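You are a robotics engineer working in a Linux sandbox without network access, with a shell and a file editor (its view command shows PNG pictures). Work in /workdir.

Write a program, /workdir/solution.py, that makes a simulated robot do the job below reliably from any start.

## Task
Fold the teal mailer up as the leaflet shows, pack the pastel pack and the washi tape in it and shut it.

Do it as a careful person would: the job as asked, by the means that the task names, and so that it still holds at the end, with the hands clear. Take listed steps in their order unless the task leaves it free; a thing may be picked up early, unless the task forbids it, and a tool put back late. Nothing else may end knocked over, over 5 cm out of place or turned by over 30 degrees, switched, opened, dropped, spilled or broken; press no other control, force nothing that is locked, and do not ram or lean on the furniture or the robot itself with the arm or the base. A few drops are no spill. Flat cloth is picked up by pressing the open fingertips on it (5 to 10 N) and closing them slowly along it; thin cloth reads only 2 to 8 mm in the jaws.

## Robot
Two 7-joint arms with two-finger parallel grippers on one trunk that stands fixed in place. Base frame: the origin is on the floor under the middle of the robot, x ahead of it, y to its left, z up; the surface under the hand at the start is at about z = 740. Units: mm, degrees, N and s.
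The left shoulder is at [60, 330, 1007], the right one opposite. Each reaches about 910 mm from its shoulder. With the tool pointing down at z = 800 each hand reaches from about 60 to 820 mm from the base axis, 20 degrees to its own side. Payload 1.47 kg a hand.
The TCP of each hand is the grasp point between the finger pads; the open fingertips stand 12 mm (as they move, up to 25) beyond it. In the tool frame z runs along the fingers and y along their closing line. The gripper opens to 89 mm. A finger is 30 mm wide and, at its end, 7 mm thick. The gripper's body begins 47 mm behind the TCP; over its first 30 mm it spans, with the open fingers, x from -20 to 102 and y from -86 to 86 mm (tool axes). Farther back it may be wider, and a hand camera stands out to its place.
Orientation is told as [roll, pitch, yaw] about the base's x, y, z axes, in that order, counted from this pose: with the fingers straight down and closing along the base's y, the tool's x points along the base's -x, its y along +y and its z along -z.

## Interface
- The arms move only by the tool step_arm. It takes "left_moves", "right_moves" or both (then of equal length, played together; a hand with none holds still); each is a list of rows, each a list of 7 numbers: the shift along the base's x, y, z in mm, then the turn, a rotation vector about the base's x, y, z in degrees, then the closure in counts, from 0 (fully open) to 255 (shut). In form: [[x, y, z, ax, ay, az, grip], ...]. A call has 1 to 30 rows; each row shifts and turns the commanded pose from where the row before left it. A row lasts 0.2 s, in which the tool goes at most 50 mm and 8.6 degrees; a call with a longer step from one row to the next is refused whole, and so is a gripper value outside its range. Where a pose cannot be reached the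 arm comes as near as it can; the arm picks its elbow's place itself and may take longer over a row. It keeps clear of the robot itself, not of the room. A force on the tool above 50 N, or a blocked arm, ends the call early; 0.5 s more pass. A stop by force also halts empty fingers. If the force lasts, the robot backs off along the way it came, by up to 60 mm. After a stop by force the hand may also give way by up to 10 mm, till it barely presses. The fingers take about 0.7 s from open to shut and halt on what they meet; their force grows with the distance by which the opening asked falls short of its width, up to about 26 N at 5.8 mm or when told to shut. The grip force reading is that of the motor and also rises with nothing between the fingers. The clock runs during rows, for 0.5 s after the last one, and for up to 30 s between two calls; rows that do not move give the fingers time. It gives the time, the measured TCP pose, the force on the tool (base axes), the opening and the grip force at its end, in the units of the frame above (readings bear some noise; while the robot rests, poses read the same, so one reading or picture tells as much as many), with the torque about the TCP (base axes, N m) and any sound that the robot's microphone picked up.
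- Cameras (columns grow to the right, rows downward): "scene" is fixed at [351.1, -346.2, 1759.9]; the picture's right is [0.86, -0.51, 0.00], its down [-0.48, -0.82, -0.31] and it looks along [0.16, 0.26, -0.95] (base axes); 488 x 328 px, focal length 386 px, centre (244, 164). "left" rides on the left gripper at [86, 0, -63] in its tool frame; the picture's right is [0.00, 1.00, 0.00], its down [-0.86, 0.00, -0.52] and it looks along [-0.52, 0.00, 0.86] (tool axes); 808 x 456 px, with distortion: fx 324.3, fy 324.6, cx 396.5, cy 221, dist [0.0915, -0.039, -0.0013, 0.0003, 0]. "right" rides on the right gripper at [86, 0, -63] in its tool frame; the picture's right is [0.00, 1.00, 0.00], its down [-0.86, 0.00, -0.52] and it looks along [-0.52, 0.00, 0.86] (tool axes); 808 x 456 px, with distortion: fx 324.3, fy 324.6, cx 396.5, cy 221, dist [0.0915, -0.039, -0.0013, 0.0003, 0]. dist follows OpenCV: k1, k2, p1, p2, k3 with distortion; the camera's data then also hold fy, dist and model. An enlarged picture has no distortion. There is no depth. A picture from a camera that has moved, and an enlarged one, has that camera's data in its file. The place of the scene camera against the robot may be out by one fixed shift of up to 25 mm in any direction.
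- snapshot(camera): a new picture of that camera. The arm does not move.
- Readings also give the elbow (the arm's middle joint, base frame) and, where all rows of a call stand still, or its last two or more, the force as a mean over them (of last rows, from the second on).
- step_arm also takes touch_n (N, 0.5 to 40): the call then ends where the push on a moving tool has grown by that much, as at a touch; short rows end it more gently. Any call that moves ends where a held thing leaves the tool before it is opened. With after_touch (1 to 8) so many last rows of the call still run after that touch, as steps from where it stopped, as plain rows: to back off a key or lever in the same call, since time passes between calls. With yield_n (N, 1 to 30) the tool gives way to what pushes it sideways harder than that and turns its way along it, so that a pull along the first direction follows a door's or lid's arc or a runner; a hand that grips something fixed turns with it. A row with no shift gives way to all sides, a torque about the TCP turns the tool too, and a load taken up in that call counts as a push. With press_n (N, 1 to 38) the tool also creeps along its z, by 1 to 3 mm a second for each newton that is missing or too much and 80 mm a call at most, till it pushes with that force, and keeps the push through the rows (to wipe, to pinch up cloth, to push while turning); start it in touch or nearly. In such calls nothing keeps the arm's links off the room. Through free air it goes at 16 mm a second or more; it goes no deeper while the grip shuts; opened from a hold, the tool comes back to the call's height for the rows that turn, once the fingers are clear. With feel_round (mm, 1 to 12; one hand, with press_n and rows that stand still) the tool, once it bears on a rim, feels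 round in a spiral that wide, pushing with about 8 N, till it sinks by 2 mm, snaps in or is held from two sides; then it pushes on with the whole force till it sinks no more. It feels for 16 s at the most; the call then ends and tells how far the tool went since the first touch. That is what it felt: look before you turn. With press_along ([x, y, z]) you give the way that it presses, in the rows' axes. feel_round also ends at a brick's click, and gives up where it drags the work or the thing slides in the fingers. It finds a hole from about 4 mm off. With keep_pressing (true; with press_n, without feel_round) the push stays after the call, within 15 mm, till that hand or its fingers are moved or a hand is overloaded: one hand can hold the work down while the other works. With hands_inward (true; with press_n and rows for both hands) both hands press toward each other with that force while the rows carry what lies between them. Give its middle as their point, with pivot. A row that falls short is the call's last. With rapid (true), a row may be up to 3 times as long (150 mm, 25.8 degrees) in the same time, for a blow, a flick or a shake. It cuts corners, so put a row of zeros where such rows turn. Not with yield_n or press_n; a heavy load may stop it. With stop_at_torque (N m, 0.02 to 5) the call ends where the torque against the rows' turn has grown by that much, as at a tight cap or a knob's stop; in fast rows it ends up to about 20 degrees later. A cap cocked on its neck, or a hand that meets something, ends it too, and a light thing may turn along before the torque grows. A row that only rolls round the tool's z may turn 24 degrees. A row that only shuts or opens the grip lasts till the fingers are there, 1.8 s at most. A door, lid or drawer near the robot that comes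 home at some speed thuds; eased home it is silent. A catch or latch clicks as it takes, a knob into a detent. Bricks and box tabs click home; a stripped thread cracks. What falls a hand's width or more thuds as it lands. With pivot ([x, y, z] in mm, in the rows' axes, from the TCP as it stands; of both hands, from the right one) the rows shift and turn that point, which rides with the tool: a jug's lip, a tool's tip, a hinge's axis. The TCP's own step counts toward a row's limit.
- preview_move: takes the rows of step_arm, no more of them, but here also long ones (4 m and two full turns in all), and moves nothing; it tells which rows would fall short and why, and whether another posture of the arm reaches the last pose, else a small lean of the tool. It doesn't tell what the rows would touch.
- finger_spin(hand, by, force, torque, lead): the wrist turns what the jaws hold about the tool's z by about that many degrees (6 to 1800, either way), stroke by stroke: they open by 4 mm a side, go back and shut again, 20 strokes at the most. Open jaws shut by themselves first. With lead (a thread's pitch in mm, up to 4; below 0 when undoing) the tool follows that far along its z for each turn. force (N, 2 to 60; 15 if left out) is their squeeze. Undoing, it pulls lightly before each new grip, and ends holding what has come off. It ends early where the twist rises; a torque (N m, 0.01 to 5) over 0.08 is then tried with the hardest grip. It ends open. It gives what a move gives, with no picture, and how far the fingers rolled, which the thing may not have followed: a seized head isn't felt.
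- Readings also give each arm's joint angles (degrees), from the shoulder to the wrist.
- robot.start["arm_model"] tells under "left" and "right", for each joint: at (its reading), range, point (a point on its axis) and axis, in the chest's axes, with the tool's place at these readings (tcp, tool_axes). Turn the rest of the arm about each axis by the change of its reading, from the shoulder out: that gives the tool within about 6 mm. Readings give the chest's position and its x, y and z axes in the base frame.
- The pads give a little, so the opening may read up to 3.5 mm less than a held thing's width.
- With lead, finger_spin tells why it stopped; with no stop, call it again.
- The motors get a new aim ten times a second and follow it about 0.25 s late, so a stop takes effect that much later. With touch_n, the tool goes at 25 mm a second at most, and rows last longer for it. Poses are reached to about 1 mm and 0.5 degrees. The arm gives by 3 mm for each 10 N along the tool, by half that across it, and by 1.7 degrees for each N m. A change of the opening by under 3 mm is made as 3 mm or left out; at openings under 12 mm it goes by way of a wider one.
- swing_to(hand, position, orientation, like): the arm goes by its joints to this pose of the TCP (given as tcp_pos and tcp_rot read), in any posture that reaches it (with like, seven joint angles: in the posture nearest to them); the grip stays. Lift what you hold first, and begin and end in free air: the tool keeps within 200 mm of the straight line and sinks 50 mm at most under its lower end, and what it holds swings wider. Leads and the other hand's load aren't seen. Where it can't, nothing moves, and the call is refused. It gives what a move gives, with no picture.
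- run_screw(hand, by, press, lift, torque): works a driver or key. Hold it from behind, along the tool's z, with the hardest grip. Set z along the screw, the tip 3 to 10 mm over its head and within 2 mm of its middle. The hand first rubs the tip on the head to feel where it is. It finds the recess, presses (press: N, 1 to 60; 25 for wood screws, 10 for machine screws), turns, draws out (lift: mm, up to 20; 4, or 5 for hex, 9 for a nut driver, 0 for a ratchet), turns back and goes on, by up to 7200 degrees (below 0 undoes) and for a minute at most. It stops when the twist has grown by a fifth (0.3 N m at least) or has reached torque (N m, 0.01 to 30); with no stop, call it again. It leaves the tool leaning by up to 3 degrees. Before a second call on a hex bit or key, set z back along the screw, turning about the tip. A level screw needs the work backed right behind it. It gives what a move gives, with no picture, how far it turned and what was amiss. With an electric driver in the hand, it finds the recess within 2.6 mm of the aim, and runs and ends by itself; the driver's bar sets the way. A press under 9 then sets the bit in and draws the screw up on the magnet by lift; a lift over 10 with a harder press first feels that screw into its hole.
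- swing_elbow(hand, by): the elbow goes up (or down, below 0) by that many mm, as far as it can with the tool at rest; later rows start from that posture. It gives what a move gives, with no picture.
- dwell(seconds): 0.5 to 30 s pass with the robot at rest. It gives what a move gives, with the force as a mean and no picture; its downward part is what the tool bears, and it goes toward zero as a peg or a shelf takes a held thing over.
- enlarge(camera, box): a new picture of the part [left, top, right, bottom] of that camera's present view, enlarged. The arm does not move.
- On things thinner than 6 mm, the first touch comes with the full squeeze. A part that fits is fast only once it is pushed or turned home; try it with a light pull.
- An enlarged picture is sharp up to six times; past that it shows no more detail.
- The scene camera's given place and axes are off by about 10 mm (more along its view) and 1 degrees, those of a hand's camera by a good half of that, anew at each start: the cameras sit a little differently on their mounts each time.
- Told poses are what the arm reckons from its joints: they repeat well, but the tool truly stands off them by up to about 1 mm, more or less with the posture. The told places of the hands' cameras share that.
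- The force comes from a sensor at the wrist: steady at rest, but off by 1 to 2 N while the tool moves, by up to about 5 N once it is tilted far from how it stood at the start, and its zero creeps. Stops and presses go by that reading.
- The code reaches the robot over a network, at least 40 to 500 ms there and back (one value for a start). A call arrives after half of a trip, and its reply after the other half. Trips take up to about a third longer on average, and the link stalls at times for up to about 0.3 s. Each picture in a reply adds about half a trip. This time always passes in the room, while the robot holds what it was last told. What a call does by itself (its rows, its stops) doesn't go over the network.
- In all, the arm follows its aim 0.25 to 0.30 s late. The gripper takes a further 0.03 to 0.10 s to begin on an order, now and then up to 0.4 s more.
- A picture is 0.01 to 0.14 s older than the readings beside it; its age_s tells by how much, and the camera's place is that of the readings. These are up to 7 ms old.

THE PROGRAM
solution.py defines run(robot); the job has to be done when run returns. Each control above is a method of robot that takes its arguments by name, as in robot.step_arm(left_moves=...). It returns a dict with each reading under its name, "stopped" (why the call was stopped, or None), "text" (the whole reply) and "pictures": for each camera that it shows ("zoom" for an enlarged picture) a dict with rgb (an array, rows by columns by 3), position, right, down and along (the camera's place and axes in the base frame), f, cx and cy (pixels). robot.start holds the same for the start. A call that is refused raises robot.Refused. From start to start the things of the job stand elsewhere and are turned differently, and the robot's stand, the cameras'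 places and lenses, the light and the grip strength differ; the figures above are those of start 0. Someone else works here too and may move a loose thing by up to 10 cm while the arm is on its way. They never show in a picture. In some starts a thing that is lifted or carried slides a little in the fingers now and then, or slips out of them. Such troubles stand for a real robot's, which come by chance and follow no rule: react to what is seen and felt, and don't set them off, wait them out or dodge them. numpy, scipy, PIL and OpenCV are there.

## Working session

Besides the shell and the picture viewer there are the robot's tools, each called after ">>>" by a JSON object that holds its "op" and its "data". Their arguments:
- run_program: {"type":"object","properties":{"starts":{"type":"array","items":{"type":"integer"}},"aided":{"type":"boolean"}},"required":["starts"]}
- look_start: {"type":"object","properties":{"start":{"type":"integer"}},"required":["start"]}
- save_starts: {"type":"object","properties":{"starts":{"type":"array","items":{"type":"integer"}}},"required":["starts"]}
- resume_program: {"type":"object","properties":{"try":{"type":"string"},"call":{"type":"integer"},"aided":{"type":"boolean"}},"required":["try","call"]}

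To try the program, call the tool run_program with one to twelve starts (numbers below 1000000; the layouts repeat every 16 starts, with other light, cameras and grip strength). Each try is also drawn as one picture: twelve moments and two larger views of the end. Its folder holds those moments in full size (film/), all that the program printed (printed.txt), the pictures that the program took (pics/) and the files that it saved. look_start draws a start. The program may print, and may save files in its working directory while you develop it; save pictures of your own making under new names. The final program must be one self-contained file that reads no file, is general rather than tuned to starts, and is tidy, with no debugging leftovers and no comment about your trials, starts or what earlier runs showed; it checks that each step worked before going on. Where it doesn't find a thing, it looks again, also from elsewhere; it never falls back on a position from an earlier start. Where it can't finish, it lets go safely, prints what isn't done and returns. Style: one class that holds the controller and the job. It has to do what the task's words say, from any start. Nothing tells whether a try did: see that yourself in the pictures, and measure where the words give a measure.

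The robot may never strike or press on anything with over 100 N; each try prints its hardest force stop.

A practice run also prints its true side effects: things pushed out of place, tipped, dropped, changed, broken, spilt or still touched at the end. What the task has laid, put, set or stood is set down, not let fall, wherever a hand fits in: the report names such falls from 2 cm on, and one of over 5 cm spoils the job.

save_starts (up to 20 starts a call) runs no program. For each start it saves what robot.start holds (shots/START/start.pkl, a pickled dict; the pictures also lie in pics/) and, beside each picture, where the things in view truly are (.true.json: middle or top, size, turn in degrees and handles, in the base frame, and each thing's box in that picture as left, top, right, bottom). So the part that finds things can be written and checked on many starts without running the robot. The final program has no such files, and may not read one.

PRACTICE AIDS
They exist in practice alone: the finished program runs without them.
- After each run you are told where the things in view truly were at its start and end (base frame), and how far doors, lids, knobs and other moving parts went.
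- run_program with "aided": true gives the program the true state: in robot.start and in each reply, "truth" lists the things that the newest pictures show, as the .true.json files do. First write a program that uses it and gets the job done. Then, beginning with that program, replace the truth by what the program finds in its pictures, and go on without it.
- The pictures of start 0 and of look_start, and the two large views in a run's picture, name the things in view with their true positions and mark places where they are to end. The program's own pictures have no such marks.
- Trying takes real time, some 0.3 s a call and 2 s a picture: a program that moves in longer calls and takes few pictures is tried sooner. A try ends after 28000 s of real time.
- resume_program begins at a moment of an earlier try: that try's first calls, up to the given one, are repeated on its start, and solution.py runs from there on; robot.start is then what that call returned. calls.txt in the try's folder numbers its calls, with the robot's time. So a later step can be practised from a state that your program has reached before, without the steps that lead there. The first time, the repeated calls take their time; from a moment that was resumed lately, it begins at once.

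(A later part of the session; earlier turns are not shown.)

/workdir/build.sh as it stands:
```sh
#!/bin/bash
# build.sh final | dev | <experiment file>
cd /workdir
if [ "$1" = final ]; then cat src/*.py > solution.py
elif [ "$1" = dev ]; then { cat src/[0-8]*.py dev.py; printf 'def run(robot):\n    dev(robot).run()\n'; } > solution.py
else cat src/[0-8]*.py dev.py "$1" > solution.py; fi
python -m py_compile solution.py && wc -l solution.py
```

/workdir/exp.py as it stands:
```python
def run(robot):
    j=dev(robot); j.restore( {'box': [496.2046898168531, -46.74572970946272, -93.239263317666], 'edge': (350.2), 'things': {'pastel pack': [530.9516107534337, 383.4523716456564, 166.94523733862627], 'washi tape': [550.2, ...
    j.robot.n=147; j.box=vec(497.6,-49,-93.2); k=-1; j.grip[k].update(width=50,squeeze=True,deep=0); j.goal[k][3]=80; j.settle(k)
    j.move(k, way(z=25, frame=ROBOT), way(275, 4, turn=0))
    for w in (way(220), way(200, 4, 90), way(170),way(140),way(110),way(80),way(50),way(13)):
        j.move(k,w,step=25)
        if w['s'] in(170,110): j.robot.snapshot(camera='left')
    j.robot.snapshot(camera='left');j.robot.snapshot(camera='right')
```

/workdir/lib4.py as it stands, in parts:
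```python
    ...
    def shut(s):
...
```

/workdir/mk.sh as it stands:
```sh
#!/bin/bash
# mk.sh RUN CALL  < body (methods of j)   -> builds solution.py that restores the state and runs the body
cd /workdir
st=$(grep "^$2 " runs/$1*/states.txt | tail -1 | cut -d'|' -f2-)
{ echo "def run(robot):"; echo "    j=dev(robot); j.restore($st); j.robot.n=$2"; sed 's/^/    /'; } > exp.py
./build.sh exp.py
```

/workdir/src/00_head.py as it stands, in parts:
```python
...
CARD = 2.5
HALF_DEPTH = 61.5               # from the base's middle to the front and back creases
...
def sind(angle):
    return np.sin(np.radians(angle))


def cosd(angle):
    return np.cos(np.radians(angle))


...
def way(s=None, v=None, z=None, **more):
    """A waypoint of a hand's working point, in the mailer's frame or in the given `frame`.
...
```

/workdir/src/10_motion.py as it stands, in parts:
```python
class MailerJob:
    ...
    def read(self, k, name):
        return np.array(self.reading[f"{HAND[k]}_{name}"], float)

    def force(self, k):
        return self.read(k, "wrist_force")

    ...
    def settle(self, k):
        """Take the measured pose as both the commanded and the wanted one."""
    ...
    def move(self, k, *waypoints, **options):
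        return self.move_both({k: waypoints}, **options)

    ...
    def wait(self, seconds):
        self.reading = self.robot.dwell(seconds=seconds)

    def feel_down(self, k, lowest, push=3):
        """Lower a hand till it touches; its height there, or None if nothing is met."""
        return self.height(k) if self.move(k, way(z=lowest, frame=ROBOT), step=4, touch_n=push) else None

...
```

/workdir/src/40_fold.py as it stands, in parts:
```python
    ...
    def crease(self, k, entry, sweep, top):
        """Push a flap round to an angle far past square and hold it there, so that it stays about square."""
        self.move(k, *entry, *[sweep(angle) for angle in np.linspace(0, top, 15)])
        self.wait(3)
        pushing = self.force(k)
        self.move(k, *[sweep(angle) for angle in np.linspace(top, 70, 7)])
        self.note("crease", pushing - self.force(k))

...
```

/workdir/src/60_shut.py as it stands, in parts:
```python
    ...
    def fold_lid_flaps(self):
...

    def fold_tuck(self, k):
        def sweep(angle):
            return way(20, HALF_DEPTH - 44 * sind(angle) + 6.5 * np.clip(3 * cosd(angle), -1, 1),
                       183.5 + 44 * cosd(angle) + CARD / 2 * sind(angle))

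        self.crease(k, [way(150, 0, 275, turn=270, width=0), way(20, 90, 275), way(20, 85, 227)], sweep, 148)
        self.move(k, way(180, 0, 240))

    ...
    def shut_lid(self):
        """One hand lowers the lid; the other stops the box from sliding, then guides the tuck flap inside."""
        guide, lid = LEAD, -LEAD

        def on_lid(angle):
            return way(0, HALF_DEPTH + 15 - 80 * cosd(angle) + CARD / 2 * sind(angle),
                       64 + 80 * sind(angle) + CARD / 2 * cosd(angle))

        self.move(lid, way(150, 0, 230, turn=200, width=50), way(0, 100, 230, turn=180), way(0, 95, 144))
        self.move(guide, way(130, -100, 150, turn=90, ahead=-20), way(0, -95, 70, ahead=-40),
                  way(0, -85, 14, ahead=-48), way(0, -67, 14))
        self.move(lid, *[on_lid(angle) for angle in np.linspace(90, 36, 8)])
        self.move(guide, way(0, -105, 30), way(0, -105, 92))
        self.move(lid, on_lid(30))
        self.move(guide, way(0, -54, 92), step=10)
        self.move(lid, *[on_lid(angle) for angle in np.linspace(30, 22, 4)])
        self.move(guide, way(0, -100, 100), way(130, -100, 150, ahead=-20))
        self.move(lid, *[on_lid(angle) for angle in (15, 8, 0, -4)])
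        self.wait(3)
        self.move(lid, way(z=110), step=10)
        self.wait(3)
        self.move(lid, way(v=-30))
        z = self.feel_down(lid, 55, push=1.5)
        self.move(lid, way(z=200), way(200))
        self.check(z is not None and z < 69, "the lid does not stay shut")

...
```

```bash
cd /workdir; for s in 40 45; do echo == $s; cut -c1-230 runs/050_start$s/log.txt | tail -n 12; done; echo == 37; cut -c1-230 runs/050_start37/log.txt | tail -n 8; for s in 34 36; do echo == $s; grep -A30 "shut_lid" runs/050_start$s/log.txt | cut -c1-200 | tail -n 14; done
```

```text
== 40
23 t56 jaws:308<set_down:850 L -348,166,4 F-0.4,0.0,0.1 w57.3 q29,-28,51,-45 | d1,2,-0
24 t58 set_aside:868<make_room:643 L -348,166,130 F-0.1,-0.0,-0.5 w57.3 q30,-31,65,-41 | d1,2,-0
25 t61 slide_blank:563<prepare:521 L -173,92,170 F-0.5,0.3,0.1 w0.0 q47,-31,71,-24 R -172,-91,170 F0.6,0.2,-0.3 w0.0 q33,-32,58,-141 | d1,2,-0
   note fit [ 581.3 -123.7   50.3] (137, np.int64(144), array([49., 88.])) err [ 0.3 -1.7  0.3]
28 t64 slide_blank:567<prepare:521 L -172,92,12 F-0.3,0.1,0.2 w0.0 q46,-26,51,-28 R -172,-92,12 F0.7,0.2,0.0 w0.0 q30,-28,35,-151 | d1,1,-0
29 t66 feel_down:315<slide_blank:568 L -172,91,-0 F0.1,0.2,0.5 w0.0 q45,-26,50,-28 | d1,1,-0
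30 t68 feel_down:315<slide_blank:568 R -171,-93,-0 F0.1,0.1,0.9 w0.0 q28,-26,34,-152 | d1,1,-0
31 t70 slide_blank:570<prepare:521 L -161,79,-0 F0.0,-0.1,0.0 w0.0 q45,-25,51,-27 R -160,-80,-0 F0.7,-0.4,2.5 w0.0 q30,-26,34,-150 | d1,1,-0
32 t75 slide_blank:571<prepare:521 L -169,47,-0 F-0.7,1.7,3.0 w0.0 q36,-14,55,-70 R -158,194,-0 F0.0,1.2,2.3 w0.0 q61,-23,22,-54 | d4,123,-50
33 t78 slide_blank:573<prepare:521 L -163,82,170 F0.1,0.0,0.8 w0.0 q35,-16,76,-69 R -165,-83,170 F0.0,0.5,0.3 w0.0 q62,-23,59,-43 | d-4,1,0
   note fit [488.4 -43.1   0.6] (138, np.int64(150), array([51., 87.])) err [-0.6 -1.1  0.6]
36 t81 slide_blank:563<prepare:521 L 3,108,183 F1.9,1.6,-0.7 w0.0 q48,-18,67,-52 R 8,-71,182 F-2.0,2.1,-2.1 w0.0 q59,-33,55,-73 | d1,1,-1 #stopped in row 8 (left hand): the force on the tool passed its limit at 63 N (the readings 
== 45
   note fit [623.5 190.  157.1] (79, np.int64(108), array([22., 57.])) err [-5.5  2.   0.1]
28 t59 slide_blank:563<prepare:521 L -172,-92,171 F0.1,-0.1,0.1 w0.0 q27,-28,57,-113 R -173,91,171 F-2.4,1.3,0.1 w0.0 q53,-31,50,-21 | d-6,-0,-0
   note fit [623.6 190.1 157. ] (80, np.int64(108), array([23., 57.])) err [-5.4  2.1  0. ]
31 t62 slide_blank:567<prepare:521 L -173,-92,13 F-0.0,-0.1,0.3 w0.0 q23,-24,31,-123 R -172,91,12 F-2.2,1.3,0.3 w0.0 q53,-32,37,-13 | d-6,-0,-0
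32 t63 feel_down:315<slide_blank:568 L -172,-92,-0 F0.3,0.3,0.7 w0.0 q24,-25,30,-125 | d-6,-0,-0
33 t65 feel_down:315<slide_blank:568 R -173,92,6 F-2.1,1.5,1.4 w0.0 q53,-32,36,-13 | d-7,-1,-0
34 t66 slide_blank:570<prepare:521 L -161,-79,0 F0.1,-0.1,-0.1 w0.0 q26,-24,30,-123 R -161,79,6 F-2.7,2.8,2.2 w0.0 q53,-31,40,-13 | d-2,-2,1
35 t74 slide_blank:571<prepare:521 L -162,231,-0 F0.1,-0.0,0.2 w0.0 q60,-17,28,-56 R -195,261,5 F-1.6,0.3,2.0 w0.0 q46,-34,-9,-27 | d-15,247,21
36 t74 slide_blank:571<prepare:521 L -163,236,-0 F-0.2,-0.4,0.2 w0.0 q61,-17,28,-54 R -196,260,5 F-1.5,2.7,3.0 w0.0 q45,-33,-10,-28 | d-16,249,22
37 t76 slide_blank:573<prepare:521 L -164,-83,171 F0.2,-0.4,0.4 w0.0 q61,-18,56,-46 R -163,83,169 F-1.0,2.0,-0.1 w0.0 q34,-18,11,-41 | d1,2,-1
   note fit [535.6 -44.5 178.9] (82, np.int64(114), array([24., 58.])) err [-5.4  0.5 -0.1]
40 t79 slide_blank:563<prepare:521 L -15,-65,185 F-1.5,0.7,-0.9 w0.0 q58,-25,55,-66 R -17,106,181 F-1.9,0.4,-0.1 w0.0 q32,-9,41,-51 | d-5,0,0 #stopped in row 7 (left hand): the force on the tool passed its limit at 58 N (the readi
== 37
   note fit [487.8 -46.4 -90.3] (54, np.int64(54), array([24., 30.])) err [ 1.8  0.6 -0.3]
143 t287 retire:897<pack_things:874 L 260,-30,280 F0.1,-0.3,-0.6 w88.8 q50,-30,73,-147 | d1,-2,0
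144 t290 pick:825<put_in:900 L 395,20,130 F-0.0,-0.1,-0.1 w88.8 q34,-36,48,-89 | d1,-2,0
145 t292 pick:826<put_in:900 L 394,21,44 F0.2,-0.2,-0.1 w88.8 q33,-35,36,-98 | d1,-2,0
147 t294 pick:836<put_in:900 L 394,19,28 F-0.1,-0.1,-0.1 w72.0 q32,-33,34,-99 | d1,-2,0
148 t295 feel_down:315<pick:837 L 394,18,7 F0.1,-0.3,-0.3 w72.0 q30,-31,31,-101 | d1,-2,0
149 t297 jaws:308<pick:838 L 393,18,3 F-0.1,-0.3,-0.4 w50.0 q30,-31,31,-102 | d1,-2,0
150 t302 put_in:903<pack_things:875 L 201,-9,86 F0.2,-0.3,-0.2 w0.0 q34,-12,43,-159 | d1,-2,0 pack@-226,2,9/-179/0 #stopped in row 20 (left hand): the held thing left the tool; the commanded pose is now the measured one
== 34
215 t443 shut_lid:951<step:1038 L -1,-67,14 F-1.0,0.6,0.5 w0.0 q39,20,47,52 | d1,-1,0
216 t446 shut_lid:953<step:1038 R 0,11,112 F0.1,1.9,1.7 w50.0 q45,-12,51,30 | d1,-2,0 l=52
217 t447 shut_lid:954<step:1038 L 0,-106,92 F-0.2,0.7,0.8 w0.0 q39,25,46,41 | d1,-2,0
218 t448 shut_lid:955<step:1038 R 1,7,106 F-0.0,0.8,3.2 w50.0 q45,-12,50,30 | d1,-3,0 l=57
219 t450 shut_lid:956<step:1038 L -0,-55,91 F-1.1,-1.4,-0.1 w0.0 q36,22,43,38 | d1,-3,0 tf=111
220 t451 shut_lid:957<step:1038 R 0,3,99 F0.7,2.2,6.3 w50.4 q45,-12,49,30 | d1,-3,0 l=63 tf=113
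221 t453 shut_lid:958<step:1038 L 129,-101,150 F-0.1,0.3,0.1 w0.0 q37,5,35,-31 | d1,-3,0 l=66 tf=104
222 t454 shut_lid:959<step:1038 R -0,-4,64 F0.4,-1.2,8.8 w50.8 q45,-11,43,30 | d1,-3,0 llw=89 l=91 tf=89
223 t458 wait:311<shut_lid:960 R -0,-4,64 F0.4,-1.3,8.9 w50.8 q45,-11,43,30 | d1,-3,0
224 t460 shut_lid:961<step:1038 R 1,-4,110 F-0.1,-0.1,0.4 w50.0 q45,-12,50,31 | d1,-3,0
225 t463 wait:311<shut_lid:962 | d1,-3,0
226 t464 shut_lid:963<step:1038 R 1,-31,110 F0.0,-0.1,0.3 w50.0 q47,-11,49,34 | d1,-3,0
227 t467 feel_down:315<shut_lid:964 R 0,-31,63 F0.2,0.5,1.5 w50.0 q49,-13,42,32 | d1,-3,0
228 t470 shut_lid:965<step:1038 L 130,-100,150 F-0.5,0.5,0.3 w0.0 q37,5,35,-31 R 201,-32,199 F0.1,0.0,0.5 w50.0 q36,-22,62,17 | d1,-3,0 l=86 tf=93
== 36
200 t482 shut_lid:951<step:1038 L 0,-68,14 F0.2,-0.1,-0.5 w0.0 q38,22,47,53 | d1,-0,-1
201 t484 shut_lid:953<step:1038 R 0,12,113 F-0.4,1.2,2.6 w50.0 q45,-13,52,30 | d1,-2,-1 l=51 pack@-48,1,12/174/0 tape@21,-14,12/64/0
202 t486 shut_lid:954<step:1038 L 1,-106,91 F0.1,0.3,-0.2 w0.0 q38,26,46,42 | d1,-3,-1
203 t487 shut_lid:955<step:1038 R 1,8,106 F0.7,1.2,2.2 w50.0 q45,-13,50,30 | d1,-3,-1 l=57
204 t489 shut_lid:956<step:1038 L 0,-55,92 F-0.2,-2.5,-0.9 w0.0 q34,23,43,39 | d1,-3,-1 tf=111
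205 t490 shut_lid:957<step:1038 R 0,5,99 F-0.3,2.4,5.4 w50.4 q46,-13,49,30 | d1,-3,-1 l=62 tf=113
206 t493 shut_lid:958<step:1038 L 130,-100,150 F0.3,-0.7,-0.5 w0.0 q36,5,34,-32 | d1,-3,-1 l=65 tf=104
207 t494 shut_lid:959<step:1038 R 0,-3,64 F1.2,-1.7,7.1 w50.4 q45,-12,43,30 | d1,-3,-1 llw=89 l=91 tf=88
208 t498 wait:311<shut_lid:960 R 0,-3,64 F1.1,-1.6,6.9 w50.4 q45,-12,43,30 | d1,-3,-1
209 t500 shut_lid:961<step:1038 R 1,-3,111 F0.0,0.0,0.1 w50.0 q45,-12,50,31 | d1,-3,-1
210 t504 wait:311<shut_lid:962 | d1,-3,-1
211 t505 shut_lid:963<step:1038 R 1,-30,111 F0.2,0.2,0.1 w50.0 q47,-12,49,34 | d1,-3,-1
212 t509 feel_down:315<shut_lid:964 R 1,-30,63 F-0.2,0.3,0.9 w50.0 q46,-11,42,33 | d1,-3,-1
213 t512 shut_lid:965<step:1038 R 200,-30,200 F-0.0,0.3,0.1 w50.0 q34,-20,62,17 | d1,-3,-1
```

```bash
cd /workdir && for s in 22 34 36 37 40 45; do echo == $s; grep "note fit\|note pas\|note was" runs/050_start$s/log.txt | sed 's/np.int64//; s/array//; s/  */ /g' | cut -c1-100; done; grep "note crease" runs/050_start3[46]/log.txt | cut -d: -f2 | tr '\n' ' '; cut -c1-30 runs/050_start34/states.txt | tail -3
./mk.sh 050_start34 213 <<'EOF'
j.robot.n=225
for i in range(6):
    j.wait(10); print(j.robot.T['lid']['now'],j.robot.T['tuck flap']['now'])
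EOF
```

```text
== 22
 note fit [579.3 28.2 -53.6] (467, (507), ([204., 263.])) err [1.3 0.2 0.4]
 note fit [577.1 28.4 -53.2] (130, (182), ([35., 95.])) err [-0.9 0.4 0.8]
 note fit [473.5 -43. -89. ] (116, (182), ([35., 81.])) err [-1.5 1. -0. ]
 note fit [444.4 -42.3 -90. ] (150, (233), ([ 46., 104.])) err [-2.6 0.7 0. ]
 note fit [485. -45.3 -90. ] (66, (69), ([26., 40.])) err [ 2. -0.3 0. ]
 note fit [486. -47.2 -89.9] (54, (55), ([24., 30.])) err [ 2. -1.2 0.1]
 note fit [486.2 -46.8 -90.1] (54, (55), ([24., 30.])) err [ 2.2 -0.8 -0.1]
 note pastel pack [-11.3 1.8 0.6]
 note fit [486.3 -47.2 -90.1] (54, (55), ([24., 30.])) err [ 2.3 -1.2 -0.1]
 note pastel pack [-51.4 4.9 -7.5]
 note fit [485.5 -44.9 -90.2] (54, (55), ([24., 30.])) err [ 1.5 1.1 -0.2]
 note pastel pack [-50. 4.9 -7.5]
 note washi tape [ 19.8 -10.8 -89.6]
== 34
 note fit [463.1 89. -69.7] (446, (477), ([193., 253.])) err [ 0.1 -1. 0.3]
 note fit [461.8 88.5 -69.6] (140, (168), ([42., 98.])) err [-1.2 -1.5 0.4]
 note fit [423.9 -43.6 -89. ] (123, (170), ([36., 87.])) err [-1.1 -1.6 0. ]
 note fit [394.7 -43.3 -90.1] (145, (216), ([46., 99.])) err [-2.3 -1.3 -0.1]
 note fit [484.8 -45. -89.8] (63, (69), ([23., 40.])) err [ 1.8 -1. 0.2]
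 note fit [485.7 -46. -89.8] (54, (55), ([24., 30.])) err [ 1.7 -2. 0.2]
 note fit [486.3 -47.2 -89.9] (54, (55), ([24., 30.])) err [ 2.3 -2.2 0.1]
 note pastel pack [-12.1 1.5 0.2]
 note fit [486.3 -46.7 -89.8] (54, (55), ([24., 30.])) err [ 2.3 -1.7 0.2]
 note pastel pack [-51.4 2.7 -3.7]
 note fit [484.7 -44.3 -90. ] (54, (55), ([24., 30.])) err [ 0.7 0.7 -0. ]
 note pastel pack [-50.1 2.5 -3.8]
 note washi tape [19.4 -9.2 89. ]
== 36
 note fit [ 571.7 51.9 -106.6] (485, (514), ([211., 274.])) err [ 1.7 -1.1 -0.6]
 note fit [ 569.3 52.4 -106.8] (131, (157), ([37., 94.])) err [-0.7 -0.6 -0.8]
 note fit [520.8 -43.3 -91.4] (123, (161), ([35., 88.])) err [-1.2 -0.3 -0.4]
 note fit [495.3 -43.6 -90.2] (130, (203), ([43., 87.])) err [-1.7 -0.6 -0.2]
 note fit [484.5 -46.2 -90. ] (66, (69), ([26., 40.])) err [ 2.5 -1.2 0. ]
 note fit [486.5 -48.2 -90.1] (54, (55), ([24., 30.])) err [ 2.5 -3.2 -0.1]
 note fit [486.9 -48.1 -90.1] (54, (55), ([24., 30.])) err [ 1.9 -3.1 -0.1]
 note pastel pack [-10.1 2.3 0.1]
 note fit [486.9 -48.4 -90.1] (54, (55), ([24., 30.])) err [ 1.9 -3.4 -0.1]
 note pastel pack [-50. 5. -5.]
 note fit [486.1 -44.2 -90.5] (53, (55), ([24., 29.])) err [ 1.1 0.8 -0.5]
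 note pastel pack [-48.3 4.4 -4.8]
 note washi tape [ 21.1 -11.7 -87.5]
== 37
 note fit [ 448.8 30.9 -101.1] (451, (469), ([214., 237.])) err [ 0.8 0.9 -0.1]
 note fit [ 448.2 30.7 -101. ] (127, (158), ([36., 91.])) err [0.2 0.7 0. ]
 note fit [421.3 -43.1 -91.4] (125, (163), ([38., 87.])) err [-0.7 -0.1 -0.4]
 note fit [396.4 -44. -89.9] (160, (213), ([ 53., 107.])) err [-0.6 0. 0.1]
 note fit [486.1 -45. -90.1] (61, (69), ([21., 40.])) err [ 2.1 1. -0.1]
 note fit [487.8 -46.4 -90.3] (54, (54), ([24., 30.])) err [ 1.8 0.6 -0.3]
== 40
 note fit [ 581.9 -123.5 50.4] (436, (471), ([181., 255.])) err [ 0.9 -1.5 0.4]
 note fit [ 581.3 -123.7 50.3] (137, (144), ([49., 88.])) err [ 0.3 -1.7 0.3]
 note fit [488.4 -43.1 0.6] (138, (150), ([51., 87.])) err [-0.6 -1.1 0.6]
== 45
 note fit [630.1 187.6 157. ] (443, (490), ([172., 271.])) err [ 1.1 -0.4 -0. ]
 note fit [623.5 190. 157.1] (79, (108), ([22., 57.])) err [-5.5 2. 0.1]
 note fit [623.6 190.1 157. ] (80, (108), ([23., 57.])) err [-5.4 2.1 0. ]
 note fit [535.6 -44.5 178.9] (82, (114), ([24., 58.])) err [-5.4 0.5 -0.1]
   note crease [-0.8 -0.1  0.8]    note crease [0.8 0.2 0.5]    note crease [1.1 0.2 0.2]    note crease [-0.9  0.3  0.1]    note crease [-2.2 -0.3  2.7]    note crease [-1.8 -1.5  0.2]    note crease [-0.7  1.5  0. ]    note crease [-0.6 -0.6  0.5]    note crease [ 0.5 -0.4  0.1]    note crease [ 1.2 -0.3  0.4]    note crease [-0.4  0.6  0.2]    note crease [-2.  -0.6  3.5]    note crease [-1.  -1.   0.1]    note crease [-0.5  2.1 -0.1] 149 pack_things () | {'box': [
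188 fold_lid_flaps () | {'box'
213 shut_lid () | {'box': [484
1049 solution.py
```

>>> {"op": "resume_program", "data": {"try": "050_start34", "call": 225, "aided": true}}

```text
start 34: the program ran to its end; ended at 526 s after 6 calls; force stops 0; side effects: none; picture: runs/051_start34/film.png
truly, at the start (base frame, mm): teal mailer middle [463.0, 90.0, 742.0], turned -70.0 degrees; pastel pack middle [485.0, 320.0, 749.0], turned -125.0 degrees; teal mailer inside top [467.0, 91.0, 743.0], turned -70.0 degrees; washi tape middle [495.0, -315.0, 749.0], turned -71.0 degrees; teal mailer left wall top middle [405.0, 244.0, 742.0], turned to 0.0 degrees (shut 90.0, open 0.0); teal mailer left outer wall middle [418.0, 212.0, 742.0], turned to -0.0 degrees (shut 90.0, open 0.0); teal mailer left inner wall middle [393.0, 277.0, 742.0], turned to 0.0 degrees (shut 90.0, open 0.0); teal mailer left back ear middle [506.0, 237.0, 742.0], turned to 0.0 degrees (shut 90.0, open 0.0); teal mailer left front ear middle [334.0, 173.0, 742.0], turned to -0.0 degrees (shut 90.0, open 0.0); teal mailer left lid wing middle [598.0, 258.0, 742.0], turned to 0.0 degrees (shut 90.0, open 0.0); teal mailer back wall middle [550.0, 123.0, 742.0], turned to -0.0 degrees (shut 90.0, open 0.0); teal mailer right front ear middle [420.0, -57.0, 742.0], turned to -0.0 degrees (shut 90.0, open 0.0); teal mailer right inner wall middle [533.0, -97.0, 742.0], turned to 0.0 degrees (shut 90.0, open 0.0); teal mailer right wall top middle [521.0, -64.0, 742.0], turned to 0.0 degrees (shut 90.0, open 0.0); teal mailer right outer wall middle [508.0, -32.0, 742.0], turned to -0.0 degrees (shut 90.0, open 0.0); teal mailer front wall middle [376.0, 58.0, 742.0], turned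 to -0.0 degrees (shut 90.0, open 0.0)
truly, at the end (base frame, mm): teal mailer middle [482.0, -45.0, 741.0], turned -90.0 degrees; pastel pack middle [484.0, 6.0, 752.0], turned 86.0 degrees; teal mailer inside top [486.0, -45.0, 743.0], turned -90.0 degrees; teal mailer lid middle [482.0, -45.0, 802.0], turned to 91.0 degrees (shut 90.0, open 0.0); teal mailer tuck flap middle [423.0, -45.0, 772.0], turned to 88.6 degrees (shut 90.0, open 0.0); teal mailer front wall middle [420.0, -45.0, 773.0], turned to 89.2 degrees (shut 90.0, open 0.0); teal mailer left wall top middle [481.0, 50.0, 805.0], turned to 87.0 degrees (shut 90.0, open 0.0); teal mailer right wall top middle [482.0, -140.0, 805.0], turned to 86.9 degrees (shut 90.0, open 0.0); teal mailer back wall middle [543.0, -45.0, 773.0], turned to 91.2 degrees (shut 90.0, open 0.0); teal mailer right lid wing middle [482.0, -132.0, 779.0], turned to 90.1 degrees (shut 90.0, open 0.0); teal mailer left lid wing middle [482.0, 42.0, 779.0], turned to 89.1 degrees (shut 90.0, open 0.0); teal mailer left inner wall middle [482.0, 46.0, 774.0], turned to 92.4 degrees (shut 90.0, open 0.0); teal mailer right inner wall middle [482.0, -137.0, 774.0], turned to 92.4 degrees (shut 90.0, open 0.0); teal mailer left outer wall middle [481.0, 53.0, 773.0], turned to 89.6 degrees (shut 90.0, open 0.0); teal mailer right outer wall middle [482.0, -144.0, 773.0], turned to 89.6 degrees (shut 90.0, open 0.0); teal mailer left front ear middle [447.0, 50.0, 772.0], turned to 89.5 degrees (shut 90.0, open 0.0)
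truly, parts that move: teal mailer left wall top turns from 90 (shut) to 0 (open) degrees: 0 at the start, 0 to 99.4 on the way, 87 at the end; teal mailer left outer wall turns from 90 (shut) to 0 (open) degrees: -0 at the start, -2.1 to 90.5 on the way, 89.6 at the end; teal mailer left inner wall turns from 90 (shut) to 0 (open) degrees: 0 at the start, 0 to 107.4 on the way, 92.4 at the end; teal mailer left back ear turns from 90 (shut) to 0 (open) degrees: 0 at the start, 0 to 151.4 on the way, 89.6 at the end; teal mailer left front ear turns from 90 (shut) to 0 (open) degrees: -0 at the start, -0 to 155.4 on the way, 89.5 at the end; teal mailer left lid wing turns from 90 (shut) to 0 (open) degrees: 0 at the start, -0.6 to 152.4 on the way, 89.1 at the end; teal mailer back wall turns from 90 (shut) to 0 (open) degrees: -0 at the start, -0 to 132.2 on the way, 91.2 at the end; teal mailer right front ear turns from 90 (shut) to 0 (open) degrees: -0 at the start, -0 to 155.5 on the way, 89.5 at the end
91.0 88.6
91.0 88.6
91.0 88.6
91.0 88.6
91.0 88.6
91.0 88.6
```

```bash
cd /workdir && ./mk.sh 050_start34 213 <<'EOF'
j.robot.n=225; k=1; j.grip[k].update(width=50,squeeze=False,deep=0); j.goal[k][3]=-180; j.settle(k); j.settle(-1)
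T=j.robot.T
def show(*a): print(*a,T['lid']['now'],T['tuck flap']['now'],T['left lid wing']['now'],T['right lid wing']['now'],'F',j.force(k))
for step in (38,38,4,4,10,38,20):
    j.move(k,way(0,-30,80))
    z=j.feel_down(k,55,push=1.5); show('touch',z)
    j.move(k,way(z=110),step=step); show('lifted',step)
    j.wait(2); show('waited')
    if T['lid']['now']<89.5:
        j.move(k,way(0,-4,75),way(0,-4,58),step=8); j.wait(1); j.move(k,way(z=80),step=4); show('pressed')
EOF
```

```text
1056 solution.py
```

>>> {"op": "resume_program", "data": {"try": "050_start34", "call": 225, "aided": true}}

```text
start 34: the program ran to its end; ended at 517 s after 31 calls; force stops 0; side effects: none; picture: runs/052_start34/film.png
truly, at the start (base frame, mm): teal mailer middle [463.0, 90.0, 742.0], turned -70.0 degrees; pastel pack middle [485.0, 320.0, 749.0], turned -125.0 degrees; teal mailer inside top [467.0, 91.0, 743.0], turned -70.0 degrees; washi tape middle [495.0, -315.0, 749.0], turned -71.0 degrees; teal mailer left wall top middle [405.0, 244.0, 742.0], turned to 0.0 degrees (shut 90.0, open 0.0); teal mailer left outer wall middle [418.0, 212.0, 742.0], turned to -0.0 degrees (shut 90.0, open 0.0); teal mailer left inner wall middle [393.0, 277.0, 742.0], turned to 0.0 degrees (shut 90.0, open 0.0); teal mailer left back ear middle [506.0, 237.0, 742.0], turned to 0.0 degrees (shut 90.0, open 0.0); teal mailer left front ear middle [334.0, 173.0, 742.0], turned to -0.0 degrees (shut 90.0, open 0.0); teal mailer left lid wing middle [598.0, 258.0, 742.0], turned to 0.0 degrees (shut 90.0, open 0.0); teal mailer back wall middle [550.0, 123.0, 742.0], turned to -0.0 degrees (shut 90.0, open 0.0); teal mailer right front ear middle [420.0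, -57.0, 742.0], turned to -0.0 degrees (shut 90.0, open 0.0); teal mailer right inner wall middle [533.0, -97.0, 742.0], turned to 0.0 degrees (shut 90.0, open 0.0); teal mailer right wall top middle [521.0, -64.0, 742.0], turned to 0.0 degrees (shut 90.0, open 0.0); teal mailer right outer wall middle [508.0, -32.0, 742.0], turned to -0.0 degrees (shut 90.0, open 0.0); teal mailer front wall middle [376.0, 58.0, 742.0], turned to -0.0 degrees (shut 90.0, open 0.0)
truly, at the end (base frame, mm): teal mailer middle [482.0, -45.0, 741.0], turned -90.0 degrees; teal mailer lid middle [483.0, -45.0, 809.0], turned to 85.3 degrees (shut 90.0, open 0.0); teal mailer tuck flap middle [424.0, -45.0, 785.0], turned to 93.9 degrees (shut 90.0, open 0.0); teal mailer front wall middle [420.0, -45.0, 773.0], turned to 89.4 degrees (shut 90.0, open 0.0); teal mailer back wall middle [543.0, -45.0, 773.0], turned to 90.7 degrees (shut 90.0, open 0.0); teal mailer left wall top middle [482.0, 50.0, 805.0], turned to 87.0 degrees (shut 90.0, open 0.0); teal mailer right wall top middle [483.0, -140.0, 805.0], turned to 86.9 degrees (shut 90.0, open 0.0); teal mailer left lid wing middle [480.0, 42.0, 785.0], turned to 88.9 degrees (shut 90.0, open 0.0); teal mailer right lid wing middle [481.0, -132.0, 785.0], turned to 90.1 degrees (shut 90.0, open 0.0); teal mailer left inner wall middle [482.0, 46.0, 774.0], turned to 92.4 degrees (shut 90.0, open 0.0); teal mailer right inner wall middle [483.0, -136.0, 774.0], turned to 92.4 degrees (shut 90.0, open 0.0); teal mailer left outer wall middle [482.0, 53.0, 773.0], turned to 89.6 degrees (shut 90.0, open 0.0); teal mailer right outer wall middle [483.0, -144.0, 773.0], turned to 89.6 degrees (shut 90.0, open 0.0); teal mailer left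 front ear middle [448.0, 50.0, 772.0], turned to 89.5 degrees (shut 90.0, open 0.0); mailer leaflet middle [923.0, -97.0, 873.0], turned -77.0 degrees
truly, parts that move: teal mailer left wall top turns from 90 (shut) to 0 (open) degrees: 0 at the start, 0 to 87 on the way, 87 at the end; teal mailer left outer wall turns from 90 (shut) to 0 (open) degrees: -0 at the start, -0 to 89.6 on the way, 89.6 at the end; teal mailer left inner wall turns from 90 (shut) to 0 (open) degrees: 0 at the start, 0 to 92.4 on the way, 92.4 at the end; teal mailer left back ear turns from 90 (shut) to 0 (open) degrees: 0 at the start, 0 to 0 on the way, 0 at the end; teal mailer left front ear turns from 90 (shut) to 0 (open) degrees: -0 at the start, -0 to 89.5 on the way, 89.5 at the end; teal mailer left lid wing turns from 90 (shut) to 0 (open) degrees: 0 at the start, 0 to 89.1 on the way, 88.9 at the end; teal mailer back wall turns from 90 (shut) to 0 (open) degrees: -0 at the start, -0 to 91.2 on the way, 90.7 at the end; teal mailer right front ear turns from 90 (shut) to 0 (open) degrees: -0 at the start, -0 to -0 on the way, -0 at the end
touch 63.40957150899385 91.0 88.6 89.1 90.1 F [0.4 0.1 0.9]
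lifted 38 91.0 88.6 89.1 90.1 F [0.3 0.2 0.6]
waited 91.0 88.6 89.1 90.1 F [0.1 0.  0.5]
touch 63.20957150899392 91.1 88.6 89.1 90.1 F [ 0.  -0.5  1.3]
lifted 38 91.1 88.6 89.1 90.1 F [ 0.  -0.1  0.3]
waited 91.1 88.6 89.1 90.1 F [0.  0.  0.4]
touch 63.30957150899383 91.1 88.5 89.1 90.1 F [0.1 0.3 0.7]
lifted 4 90.9 88.8 89.0 90.1 F [0.1 0.1 0.4]
waited 90.9 88.8 89.0 90.1 F [0.1 0.1 0.4]
touch 63.20950147514827 91.1 88.5 89.1 90.1 F [-0.3 -0.1  0.9]
lifted 4 90.4 89.3 89.0 90.1 F [0.1 0.1 0.3]
waited 90.4 89.3 89.0 90.1 F [0.2 0.1 0.4]
touch 63.909501475148204 90.8 88.9 89.0 90.1 F [0.  0.  0.7]
lifted 10 89.7 89.9 89.0 90.1 F [0.3 0.1 0.4]
waited 89.7 89.9 89.0 90.1 F [0.2 0.2 0.5]
touch 64.70950147514827 90.4 89.2 89.0 90.1 F [0.1 0.2 0.5]
lifted 38 90.4 89.2 89.0 90.1 F [ 0.2 -0.1  0.4]
waited 90.4 89.2 89.0 90.1 F [ 0.2 -0.2  0.5]
touch 64.00950147514823 90.6 89.0 89.0 90.1 F [0.1 0.  0.5]
lifted 20 87.3 92.3 89.0 90.1 F [0.2 0.  0.4]
waited 87.3 92.3 89.0 90.1 F [0.2 0.  0.3]
pressed 85.3 93.9 88.9 90.1 F [0.3 0.2 0.2]
```

```bash
cd /workdir && python - <<'EOF'
p='src/60_shut.py'; s=open(p).read()
s=s.replace('''    def fold_tuck(self, k):
''','''    def fold_tuck(self, k):
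        """Crease the tuck flap less than square: its spring against the front wall will hold the lid shut."""
''')
s=s.replace("sweep, 148)","sweep, 122)")
s=s.replace('''        self.move(guide, way(0, -105, 30), way(0, -105, 92))
        self.move(lid, on_lid(30))
        self.move(guide, way(0, -54, 92), step=10)
''','''        self.move(guide, way(0, -115, 30), way(0, -115, 112))
        self.move(lid, on_lid(31))
        self.move(guide, way(0, -75, 112), way(0, -54, 94), step=10)
''')
open(p,'w').write(s)
p='src/40_fold.py'; s=open(p).read()
s=s.replace("np.linspace(top, 70, 7)","np.linspace(top, 0.45 * top, 7)")
open(p,'w').write(s)
EOF
./mk.sh 050_start34 188 <<'EOF'
j.fold_lid_flaps(); j.shut_lid(); k=1
T=j.robot.T
def show(*a): print(*a,T['lid']['now'],T['tuck flap']['now'],T['left lid wing']['now'],T['right lid wing']['now'],'F',j.force(k))
j.move(k,way(0,-30,120))
for step in (38,4,4,10,20):
    j.move(k,way(0,-30,80))
    z=j.feel_down(k,55,push=1.5); show('touch',z)
    j.move(k,way(z=80),step=step); show('lifted',step)
j.move(k,way(0,-4,75),way(0,-4,58),step=8); j.wait(1); j.move(k,way(z=80),step=4); show('pressed')
j.wait(20); show('end')
EOF
```

```text
1057 solution.py
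```

>>> {"op": "resume_program", "data": {"try": "050_start34", "call": 188, "aided": true}}

```text
start 34: the program crashed; ended at 470 s after 41 calls; force stops 0; side effects: none; picture: runs/053_start34/film.png
truly, at the start (base frame, mm): teal mailer middle [463.0, 90.0, 742.0], turned -70.0 degrees; pastel pack middle [485.0, 320.0, 749.0], turned -125.0 degrees; teal mailer inside top [467.0, 91.0, 743.0], turned -70.0 degrees; washi tape middle [495.0, -315.0, 749.0], turned -71.0 degrees; teal mailer left wall top middle [405.0, 244.0, 742.0], turned to 0.0 degrees (shut 90.0, open 0.0); teal mailer left outer wall middle [418.0, 212.0, 742.0], turned to -0.0 degrees (shut 90.0, open 0.0); teal mailer left inner wall middle [393.0, 277.0, 742.0], turned to 0.0 degrees (shut 90.0, open 0.0); teal mailer left back ear middle [506.0, 237.0, 742.0], turned to 0.0 degrees (shut 90.0, open 0.0); teal mailer left front ear middle [334.0, 173.0, 742.0], turned to -0.0 degrees (shut 90.0, open 0.0); teal mailer left lid wing middle [598.0, 258.0, 742.0], turned to 0.0 degrees (shut 90.0, open 0.0); teal mailer back wall middle [550.0, 123.0, 742.0], turned to -0.0 degrees (shut 90.0, open 0.0); teal mailer right front ear middle [420.0, -57.0, 742.0], turned to -0.0 degrees (shut 90.0, open 0.0); teal mailer right inner wall middle [533.0, -97.0, 742.0], turned to 0.0 degrees (shut 90.0, open 0.0); teal mailer right wall top middle [521.0, -64.0, 742.0], turned to 0.0 degrees (shut 90.0, open 0.0); teal mailer right outer wall middle [508.0, -32.0, 742.0], turned to -0.0 degrees (shut 90.0, open 0.0); teal mailer front wall middle [376.0, 58.0, 742.0], turned to -0.0 degrees (shut 90.0, open 0.0)
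truly, at the end (base frame, mm): teal mailer middle [472.0, -44.0, 741.0], turned -90.0 degrees; pastel pack middle [475.0, 8.0, 752.0], turned 86.0 degrees; teal mailer inside top [476.0, -44.0, 743.0], turned -90.0 degrees; teal mailer left lid wing middle [470.0, 44.0, 822.0], turned to 88.1 degrees (shut 90.0, open 0.0); teal mailer tuck flap middle [409.0, -44.0, 867.0], turned to 53.9 degrees (shut 90.0, open 0.0); teal mailer left wall top middle [473.0, 51.0, 805.0], turned to 87.0 degrees (shut 90.0, open 0.0); teal mailer left front ear middle [439.0, 51.0, 771.0], turned to 89.6 degrees (shut 90.0, open 0.0); teal mailer left outer wall middle [473.0, 55.0, 773.0], turned to 89.6 degrees (shut 90.0, open 0.0); teal mailer left inner wall middle [473.0, 48.0, 774.0], turned to 92.3 degrees (shut 90.0, open 0.0); teal mailer right lid wing middle [469.0, -130.0, 822.0], turned to 91.2 degrees (shut 90.0, open 0.0); teal mailer lid middle [484.0, -44.0, 840.0], turned to 52.5 degrees (shut 90.0, open 0.0); teal mailer right wall top middle [472.0, -139.0, 805.0], turned to 86.9 degrees (shut 90.0, open 0.0); teal mailer front wall middle [411.0, -44.0, 773.0], turned to 90.7 degrees (shut 90.0, open 0.0); teal mailer left back ear middle [506.0, 51.0, 771.0], turned to 89.6 degrees (shut 90.0, open 0.0); teal mailer right outer wall middle [472.0, -142.0, 773.0], turned to 89.6 degrees (shut 90.0, open 0.0); teal mailer right inner wall middle [472.0, -135.0, 774.0], turned to 92.4 degrees (shut 90.0, open 0.0)
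truly, parts that move: teal mailer left wall top turns from 90 (shut) to 0 (open) degrees: 0 at the start, 0 to 99.4 on the way, 87 at the end; teal mailer left outer wall turns from 90 (shut) to 0 (open) degrees: -0 at the start, -2.1 to 90.5 on the way, 89.6 at the end; teal mailer left inner wall turns from 90 (shut) to 0 (open) degrees: 0 at the start, 0 to 107.4 on the way, 92.3 at the end; teal mailer left back ear turns from 90 (shut) to 0 (open) degrees: 0 at the start, 0 to 151.4 on the way, 89.6 at the end; teal mailer left front ear turns from 90 (shut) to 0 (open) degrees: -0 at the start, -0 to 155.4 on the way, 89.6 at the end; teal mailer left lid wing turns from 90 (shut) to 0 (open) degrees: 0 at the start, -0.3 to 152.4 on the way, 88.1 at the end; teal mailer back wall turns from 90 (shut) to 0 (open) degrees: -0 at the start, -0 to 132.2 on the way, 91.2 at the end; teal mailer right front ear turns from 90 (shut) to 0 (open) degrees: -0 at the start, -0 to 155.5 on the way, 89.6 at the end
Traceback (most recent call last):
  File "solution.py", line 1048, in run
    j.fold_lid_flaps(); j.shut_lid(); k=1
                        ~~~~~~~~~~^^
  File "solution.py", line 1039, in step
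    return getattr(MailerJob,name)(self,*a,**k)
           ~~~~~~~~~~~~~~~~~~~~~~~^^^^^^^^^^^^^
  File "solution.py", line 967, in shut_lid
    self.check(z is not None and z < 69, "the lid does not stay shut")
    ~~~~~~~~~~^^^^^^^^^^^^^^^^^^^^^^^^^^^^^^^^^^^^^^^^^^^^^^^^^^^^^^^^
  File "solution.py", line 329, in check
    raise RuntimeError(trouble)
RuntimeError: the lid does not stay shut
```

```bash
cd /workdir && cut -c1-200 $(ls -d runs/* | tail -1)/log.txt | grep "tuck\|shut_lid"
```

```text
193 t387 crease:734<fold_tuck:932 R 18,18,164 F-0.5,0.2,3.8 w0.0 q53,-24,59,117 | d-0,0,0 tf=118
195 t392 crease:737<fold_tuck:932 R 20,31,210 F-0.3,-0.0,0.3 w0.0 q52,-24,67,116 | d1,0,0 tf=67
196 t394 fold_tuck:933<fold_lid_flaps:917 R 180,-0,240 F-0.2,-0.1,0.3 w0.0 q44,-29,68,107 | d-0,0,0
214 t439 shut_lid:951<step:1039 R -0,95,145 F-0.0,0.2,0.5 w50.0 q40,-14,62,24 | d-0,0,0
215 t444 shut_lid:952<step:1039 L -1,-67,13 F-0.6,0.8,0.8 w0.0 q38,21,47,53 | d-0,0,0
216 t446 shut_lid:954<step:1039 R -0,12,113 F0.8,1.2,2.2 w50.0 q45,-13,52,29 | d-0,-1,0 l=52 pack@-50,1,12/176/0
217 t447 shut_lid:955<step:1039 L -0,-115,112 F-0.5,0.7,0.6 w0.0 q39,27,46,38 | d1,-2,0 tape@19,-10,12/47/0
218 t448 shut_lid:956<step:1039 R 0,8,108 F-0.0,0.8,3.1 w50.0 q45,-13,51,29 | d1,-3,0 l=56
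219 t450 shut_lid:957<step:1039 L -1,-54,93 F-0.4,-1.7,1.3 w0.0 q35,22,43,39 | d-0,4,0 l=59 tf=97 pack@-51,7,12/176/0 tape@19,-3,12/47/0
220 t452 shut_lid:958<step:1039 R 0,4,98 F0.3,2.8,4.0 w50.0 q45,-12,49,30 | d-0,5,0 l=66 tf=91
221 t454 shut_lid:959<step:1039 L 129,-99,149 F-0.3,0.7,0.2 w0.0 q36,5,34,-31 | d-0,4,0 tf=67
222 t455 shut_lid:960<step:1039 R -1,-3,68 F2.1,-3.7,16.0 w51.6 q45,-12,44,30 | d1,4,0 l=87 tf=49
223 t458 wait:311<shut_lid:961 R -1,-3,68 F1.9,-3.5,15.4 w51.6 q45,-11,44,30 | d1,4,0 tf=45
224 t460 shut_lid:962<step:1039 R -0,-3,88 F-0.1,0.5,1.3 w50.0 q45,-12,47,30 | d-0,3,0 l=74 tf=54 #stopped in row 4 (right hand): the held thing left the tool; the commanded pose is now the measured o
225 t461 shut_lid:962<step:1039 L 130,-100,150 F-0.5,0.5,0.2 w0.0 q36,5,34,-31 R -0,-3,111 F-0.2,0.3,1.0 w50.0 q45,-12,50,31 | d1,3,0 l=60
226 t465 wait:311<shut_lid:963 | d1,3,0
227 t465 shut_lid:964<step:1039 R -0,-31,111 F-0.0,0.6,0.8 w50.0 q47,-11,49,33 | d-1,-12,0 l=63 pack@-52,-9,12/176/0 tape@18,-19,12/47/0
228 t468 feel_down:315<shut_lid:965 R 0,-30,84 F-0.0,0.5,1.3 w50.0 q46,-11,45,33 | d-0,-12,0 l=78
229 t470 shut_lid:966<step:1039 R 200,-30,199 F-0.0,0.3,0.3 w50.0 q33,-20,61,16 | d-0,-13,0 l=52
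```

```bash
cd /workdir && python - <<'EOF'
p='src/60_shut.py'; s=open(p).read()
s=s.replace("sweep, 122)","sweep, 135)")
s=s.replace('''        self.move(guide, way(0, -115, 30), way(0, -115, 112))
        self.move(lid, on_lid(31))
        self.move(guide, way(0, -75, 112), way(0, -54, 94), step=10)
''','''        self.move(guide, way(0, -110, 30), way(0, -110, 97))
        self.move(lid, on_lid(29))
        self.move(guide, way(0, -85, 97), way(0, -53, 93), step=8)
''')
s=s.replace('''            return way(0, HALF_DEPTH + 15 - 80 * cosd(angle) + CARD / 2 * sind(angle),
                       64 + 80 * sind(angle) + CARD / 2 * cosd(angle))
''','''            return way(0, HALF_DEPTH + 15 - 60 * cosd(angle) + CARD / 2 * sind(angle),
                       64 + 60 * sind(angle) + CARD / 2 * cosd(angle))
''')
s=s.replace("way(0, 95, 144))","way(0, 95, 124))")
s=s.replace("np.linspace(30, 22, 4)","np.linspace(29, 17, 4)").replace("(15, 8, 0, -4)","(12, 6, 0, -5)").replace("np.linspace(90, 36, 8)","np.linspace(90, 35, 8)")
open(p,'w').write(s)
EOF
cat > probe.txt <<'EOF'
T=j.robot.T; k=1
def show(*a): print(*a,T['lid']['now'],T['tuck flap']['now'],T['left lid wing']['now'],T['right lid wing']['now'],'F',j.force(k))
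j.move(k,way(0,-30,120))
for step in (38,4,4,10,20):
    j.move(k,way(0,-30,80))
    z=j.feel_down(k,55,push=1.5); show('touch',z)
    j.move(k,way(z=80),step=step); show('lifted',step)
j.move(k,way(0,-4,75),way(0,-4,58),step=8); j.wait(1); j.move(k,way(z=80),step=4); show('pressed')
j.wait(20); show('end')
EOF
(echo "j.fold_lid_flaps(); j.shut_lid()"; cat probe.txt) | ./mk.sh 050_start34 188
```

```text
1057 solution.py
```

>>> {"op": "resume_program", "data": {"try": "050_start34", "call": 188, "aided": true}}

```text
start 34: the program ran to its end; ended at 517 s after 60 calls; force stops 0; side effects: none; picture: runs/054_start34/film.png
truly, at the start (base frame, mm): teal mailer middle [463.0, 90.0, 742.0], turned -70.0 degrees; pastel pack middle [485.0, 320.0, 749.0], turned -125.0 degrees; teal mailer inside top [467.0, 91.0, 743.0], turned -70.0 degrees; washi tape middle [495.0, -315.0, 749.0], turned -71.0 degrees; teal mailer left wall top middle [405.0, 244.0, 742.0], turned to 0.0 degrees (shut 90.0, open 0.0); teal mailer left outer wall middle [418.0, 212.0, 742.0], turned to -0.0 degrees (shut 90.0, open 0.0); teal mailer left inner wall middle [393.0, 277.0, 742.0], turned to 0.0 degrees (shut 90.0, open 0.0); teal mailer left back ear middle [506.0, 237.0, 742.0], turned to 0.0 degrees (shut 90.0, open 0.0); teal mailer left front ear middle [334.0, 173.0, 742.0], turned to -0.0 degrees (shut 90.0, open 0.0); teal mailer left lid wing middle [598.0, 258.0, 742.0], turned to 0.0 degrees (shut 90.0, open 0.0); teal mailer back wall middle [550.0, 123.0, 742.0], turned to -0.0 degrees (shut 90.0, open 0.0); teal mailer right front ear middle [420.0, -57.0, 742.0], turned to -0.0 degrees (shut 90.0, open 0.0); teal mailer right inner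 wall middle [533.0, -97.0, 742.0], turned to 0.0 degrees (shut 90.0, open 0.0); teal mailer right wall top middle [521.0, -64.0, 742.0], turned to 0.0 degrees (shut 90.0, open 0.0); teal mailer right outer wall middle [508.0, -32.0, 742.0], turned to -0.0 degrees (shut 90.0, open 0.0); teal mailer front wall middle [376.0, 58.0, 742.0], turned to -0.0 degrees (shut 90.0, open 0.0)
truly, at the end (base frame, mm): teal mailer middle [485.0, -43.0, 741.0], turned -90.0 degrees; pastel pack middle [487.0, 8.0, 752.0], turned 86.0 degrees; teal mailer inside top [489.0, -43.0, 743.0], turned -90.0 degrees; washi tape middle [477.0, -61.0, 752.0], turned -43.0 degrees; teal mailer lid middle [486.0, -43.0, 802.0], turned to 91.5 degrees (shut 90.0, open 0.0); teal mailer tuck flap middle [426.0, -43.0, 772.0], turned to 88.1 degrees (shut 90.0, open 0.0); teal mailer front wall middle [423.0, -43.0, 773.0], turned to 89.4 degrees (shut 90.0, open 0.0); teal mailer back wall middle [546.0, -43.0, 773.0], turned to 90.7 degrees (shut 90.0, open 0.0); teal mailer right wall top middle [485.0, -138.0, 805.0], turned to 86.9 degrees (shut 90.0, open 0.0); teal mailer left wall top middle [485.0, 52.0, 805.0], turned to 87.0 degrees (shut 90.0, open 0.0); teal mailer right lid wing middle [485.0, -130.0, 779.0], turned to 90.7 degrees (shut 90.0, open 0.0); teal mailer left lid wing middle [486.0, 44.0, 779.0], turned to 89.1 degrees (shut 90.0, open 0.0); teal mailer right inner wall middle [485.0, -134.0, 774.0], turned to 92.4 degrees (shut 90.0, open 0.0); teal mailer left inner wall middle [485.0, 48.0, 774.0], turned to 92.3 degrees (shut 90.0, open 0.0); teal mailer right outer wall middle [485.0, -141.0, 773.0], turned to 89.6 degrees (shut 90.0, open 0.0); teal mailer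 left outer wall middle [485.0, 56.0, 773.0], turned to 89.6 degrees (shut 90.0, open 0.0)
truly, parts that move: teal mailer left wall top turns from 90 (shut) to 0 (open) degrees: 0 at the start, 0 to 87.2 on the way, 87 at the end; teal mailer left outer wall turns from 90 (shut) to 0 (open) degrees: -0 at the start, -0 to 89.6 on the way, 89.6 at the end; teal mailer left inner wall turns from 90 (shut) to 0 (open) degrees: 0 at the start, 0 to 92.3 on the way, 92.3 at the end; teal mailer left back ear turns from 90 (shut) to 0 (open) degrees: 0 at the start, 0 to 0 on the way, 0 at the end; teal mailer left front ear turns from 90 (shut) to 0 (open) degrees: -0 at the start, -0 to -0 on the way, -0 at the end; teal mailer left lid wing turns from 90 (shut) to 0 (open) degrees: 0 at the start, -0.4 to 152.5 on the way, 89.1 at the end; teal mailer back wall turns from 90 (shut) to 0 (open) degrees: -0 at the start, -0 to 91.2 on the way, 90.7 at the end; teal mailer right front ear turns from 90 (shut) to 0 (open) degrees: -0 at the start, -0 to -0 on the way, -0 at the end
touch 62.90939642504645 91.5 88.1 89.1 90.7 F [0.2 0.4 1. ]
lifted 38 91.5 88.1 89.1 90.7 F [ 0.1 -0.1  0.3]
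touch 62.90939642504645 91.5 88.1 89.1 90.7 F [-0.2  0.2  1. ]
lifted 4 91.5 88.1 89.1 90.7 F [0.1 0.  0.3]
touch 63.1095364925244 91.5 88.1 89.1 90.7 F [0.1 0.5 1.3]
lifted 4 91.5 88.1 89.1 90.7 F [0.1 0.1 0.3]
touch 62.90939642504645 91.5 88.1 89.1 90.7 F [0.2 0.3 1. ]
lifted 10 91.5 88.1 89.1 90.7 F [0.1 0.1 0.5]
touch 62.80939642504643 91.5 88.1 89.1 90.7 F [0.1 0.1 1.1]
lifted 20 91.5 88.1 89.1 90.7 F [ 0.1 -0.2  0.4]
pressed 91.5 88.1 89.1 90.7 F [0.1 0.1 0.3]
end 91.5 88.1 89.1 90.7 F [0.2 0.1 0.2]
```

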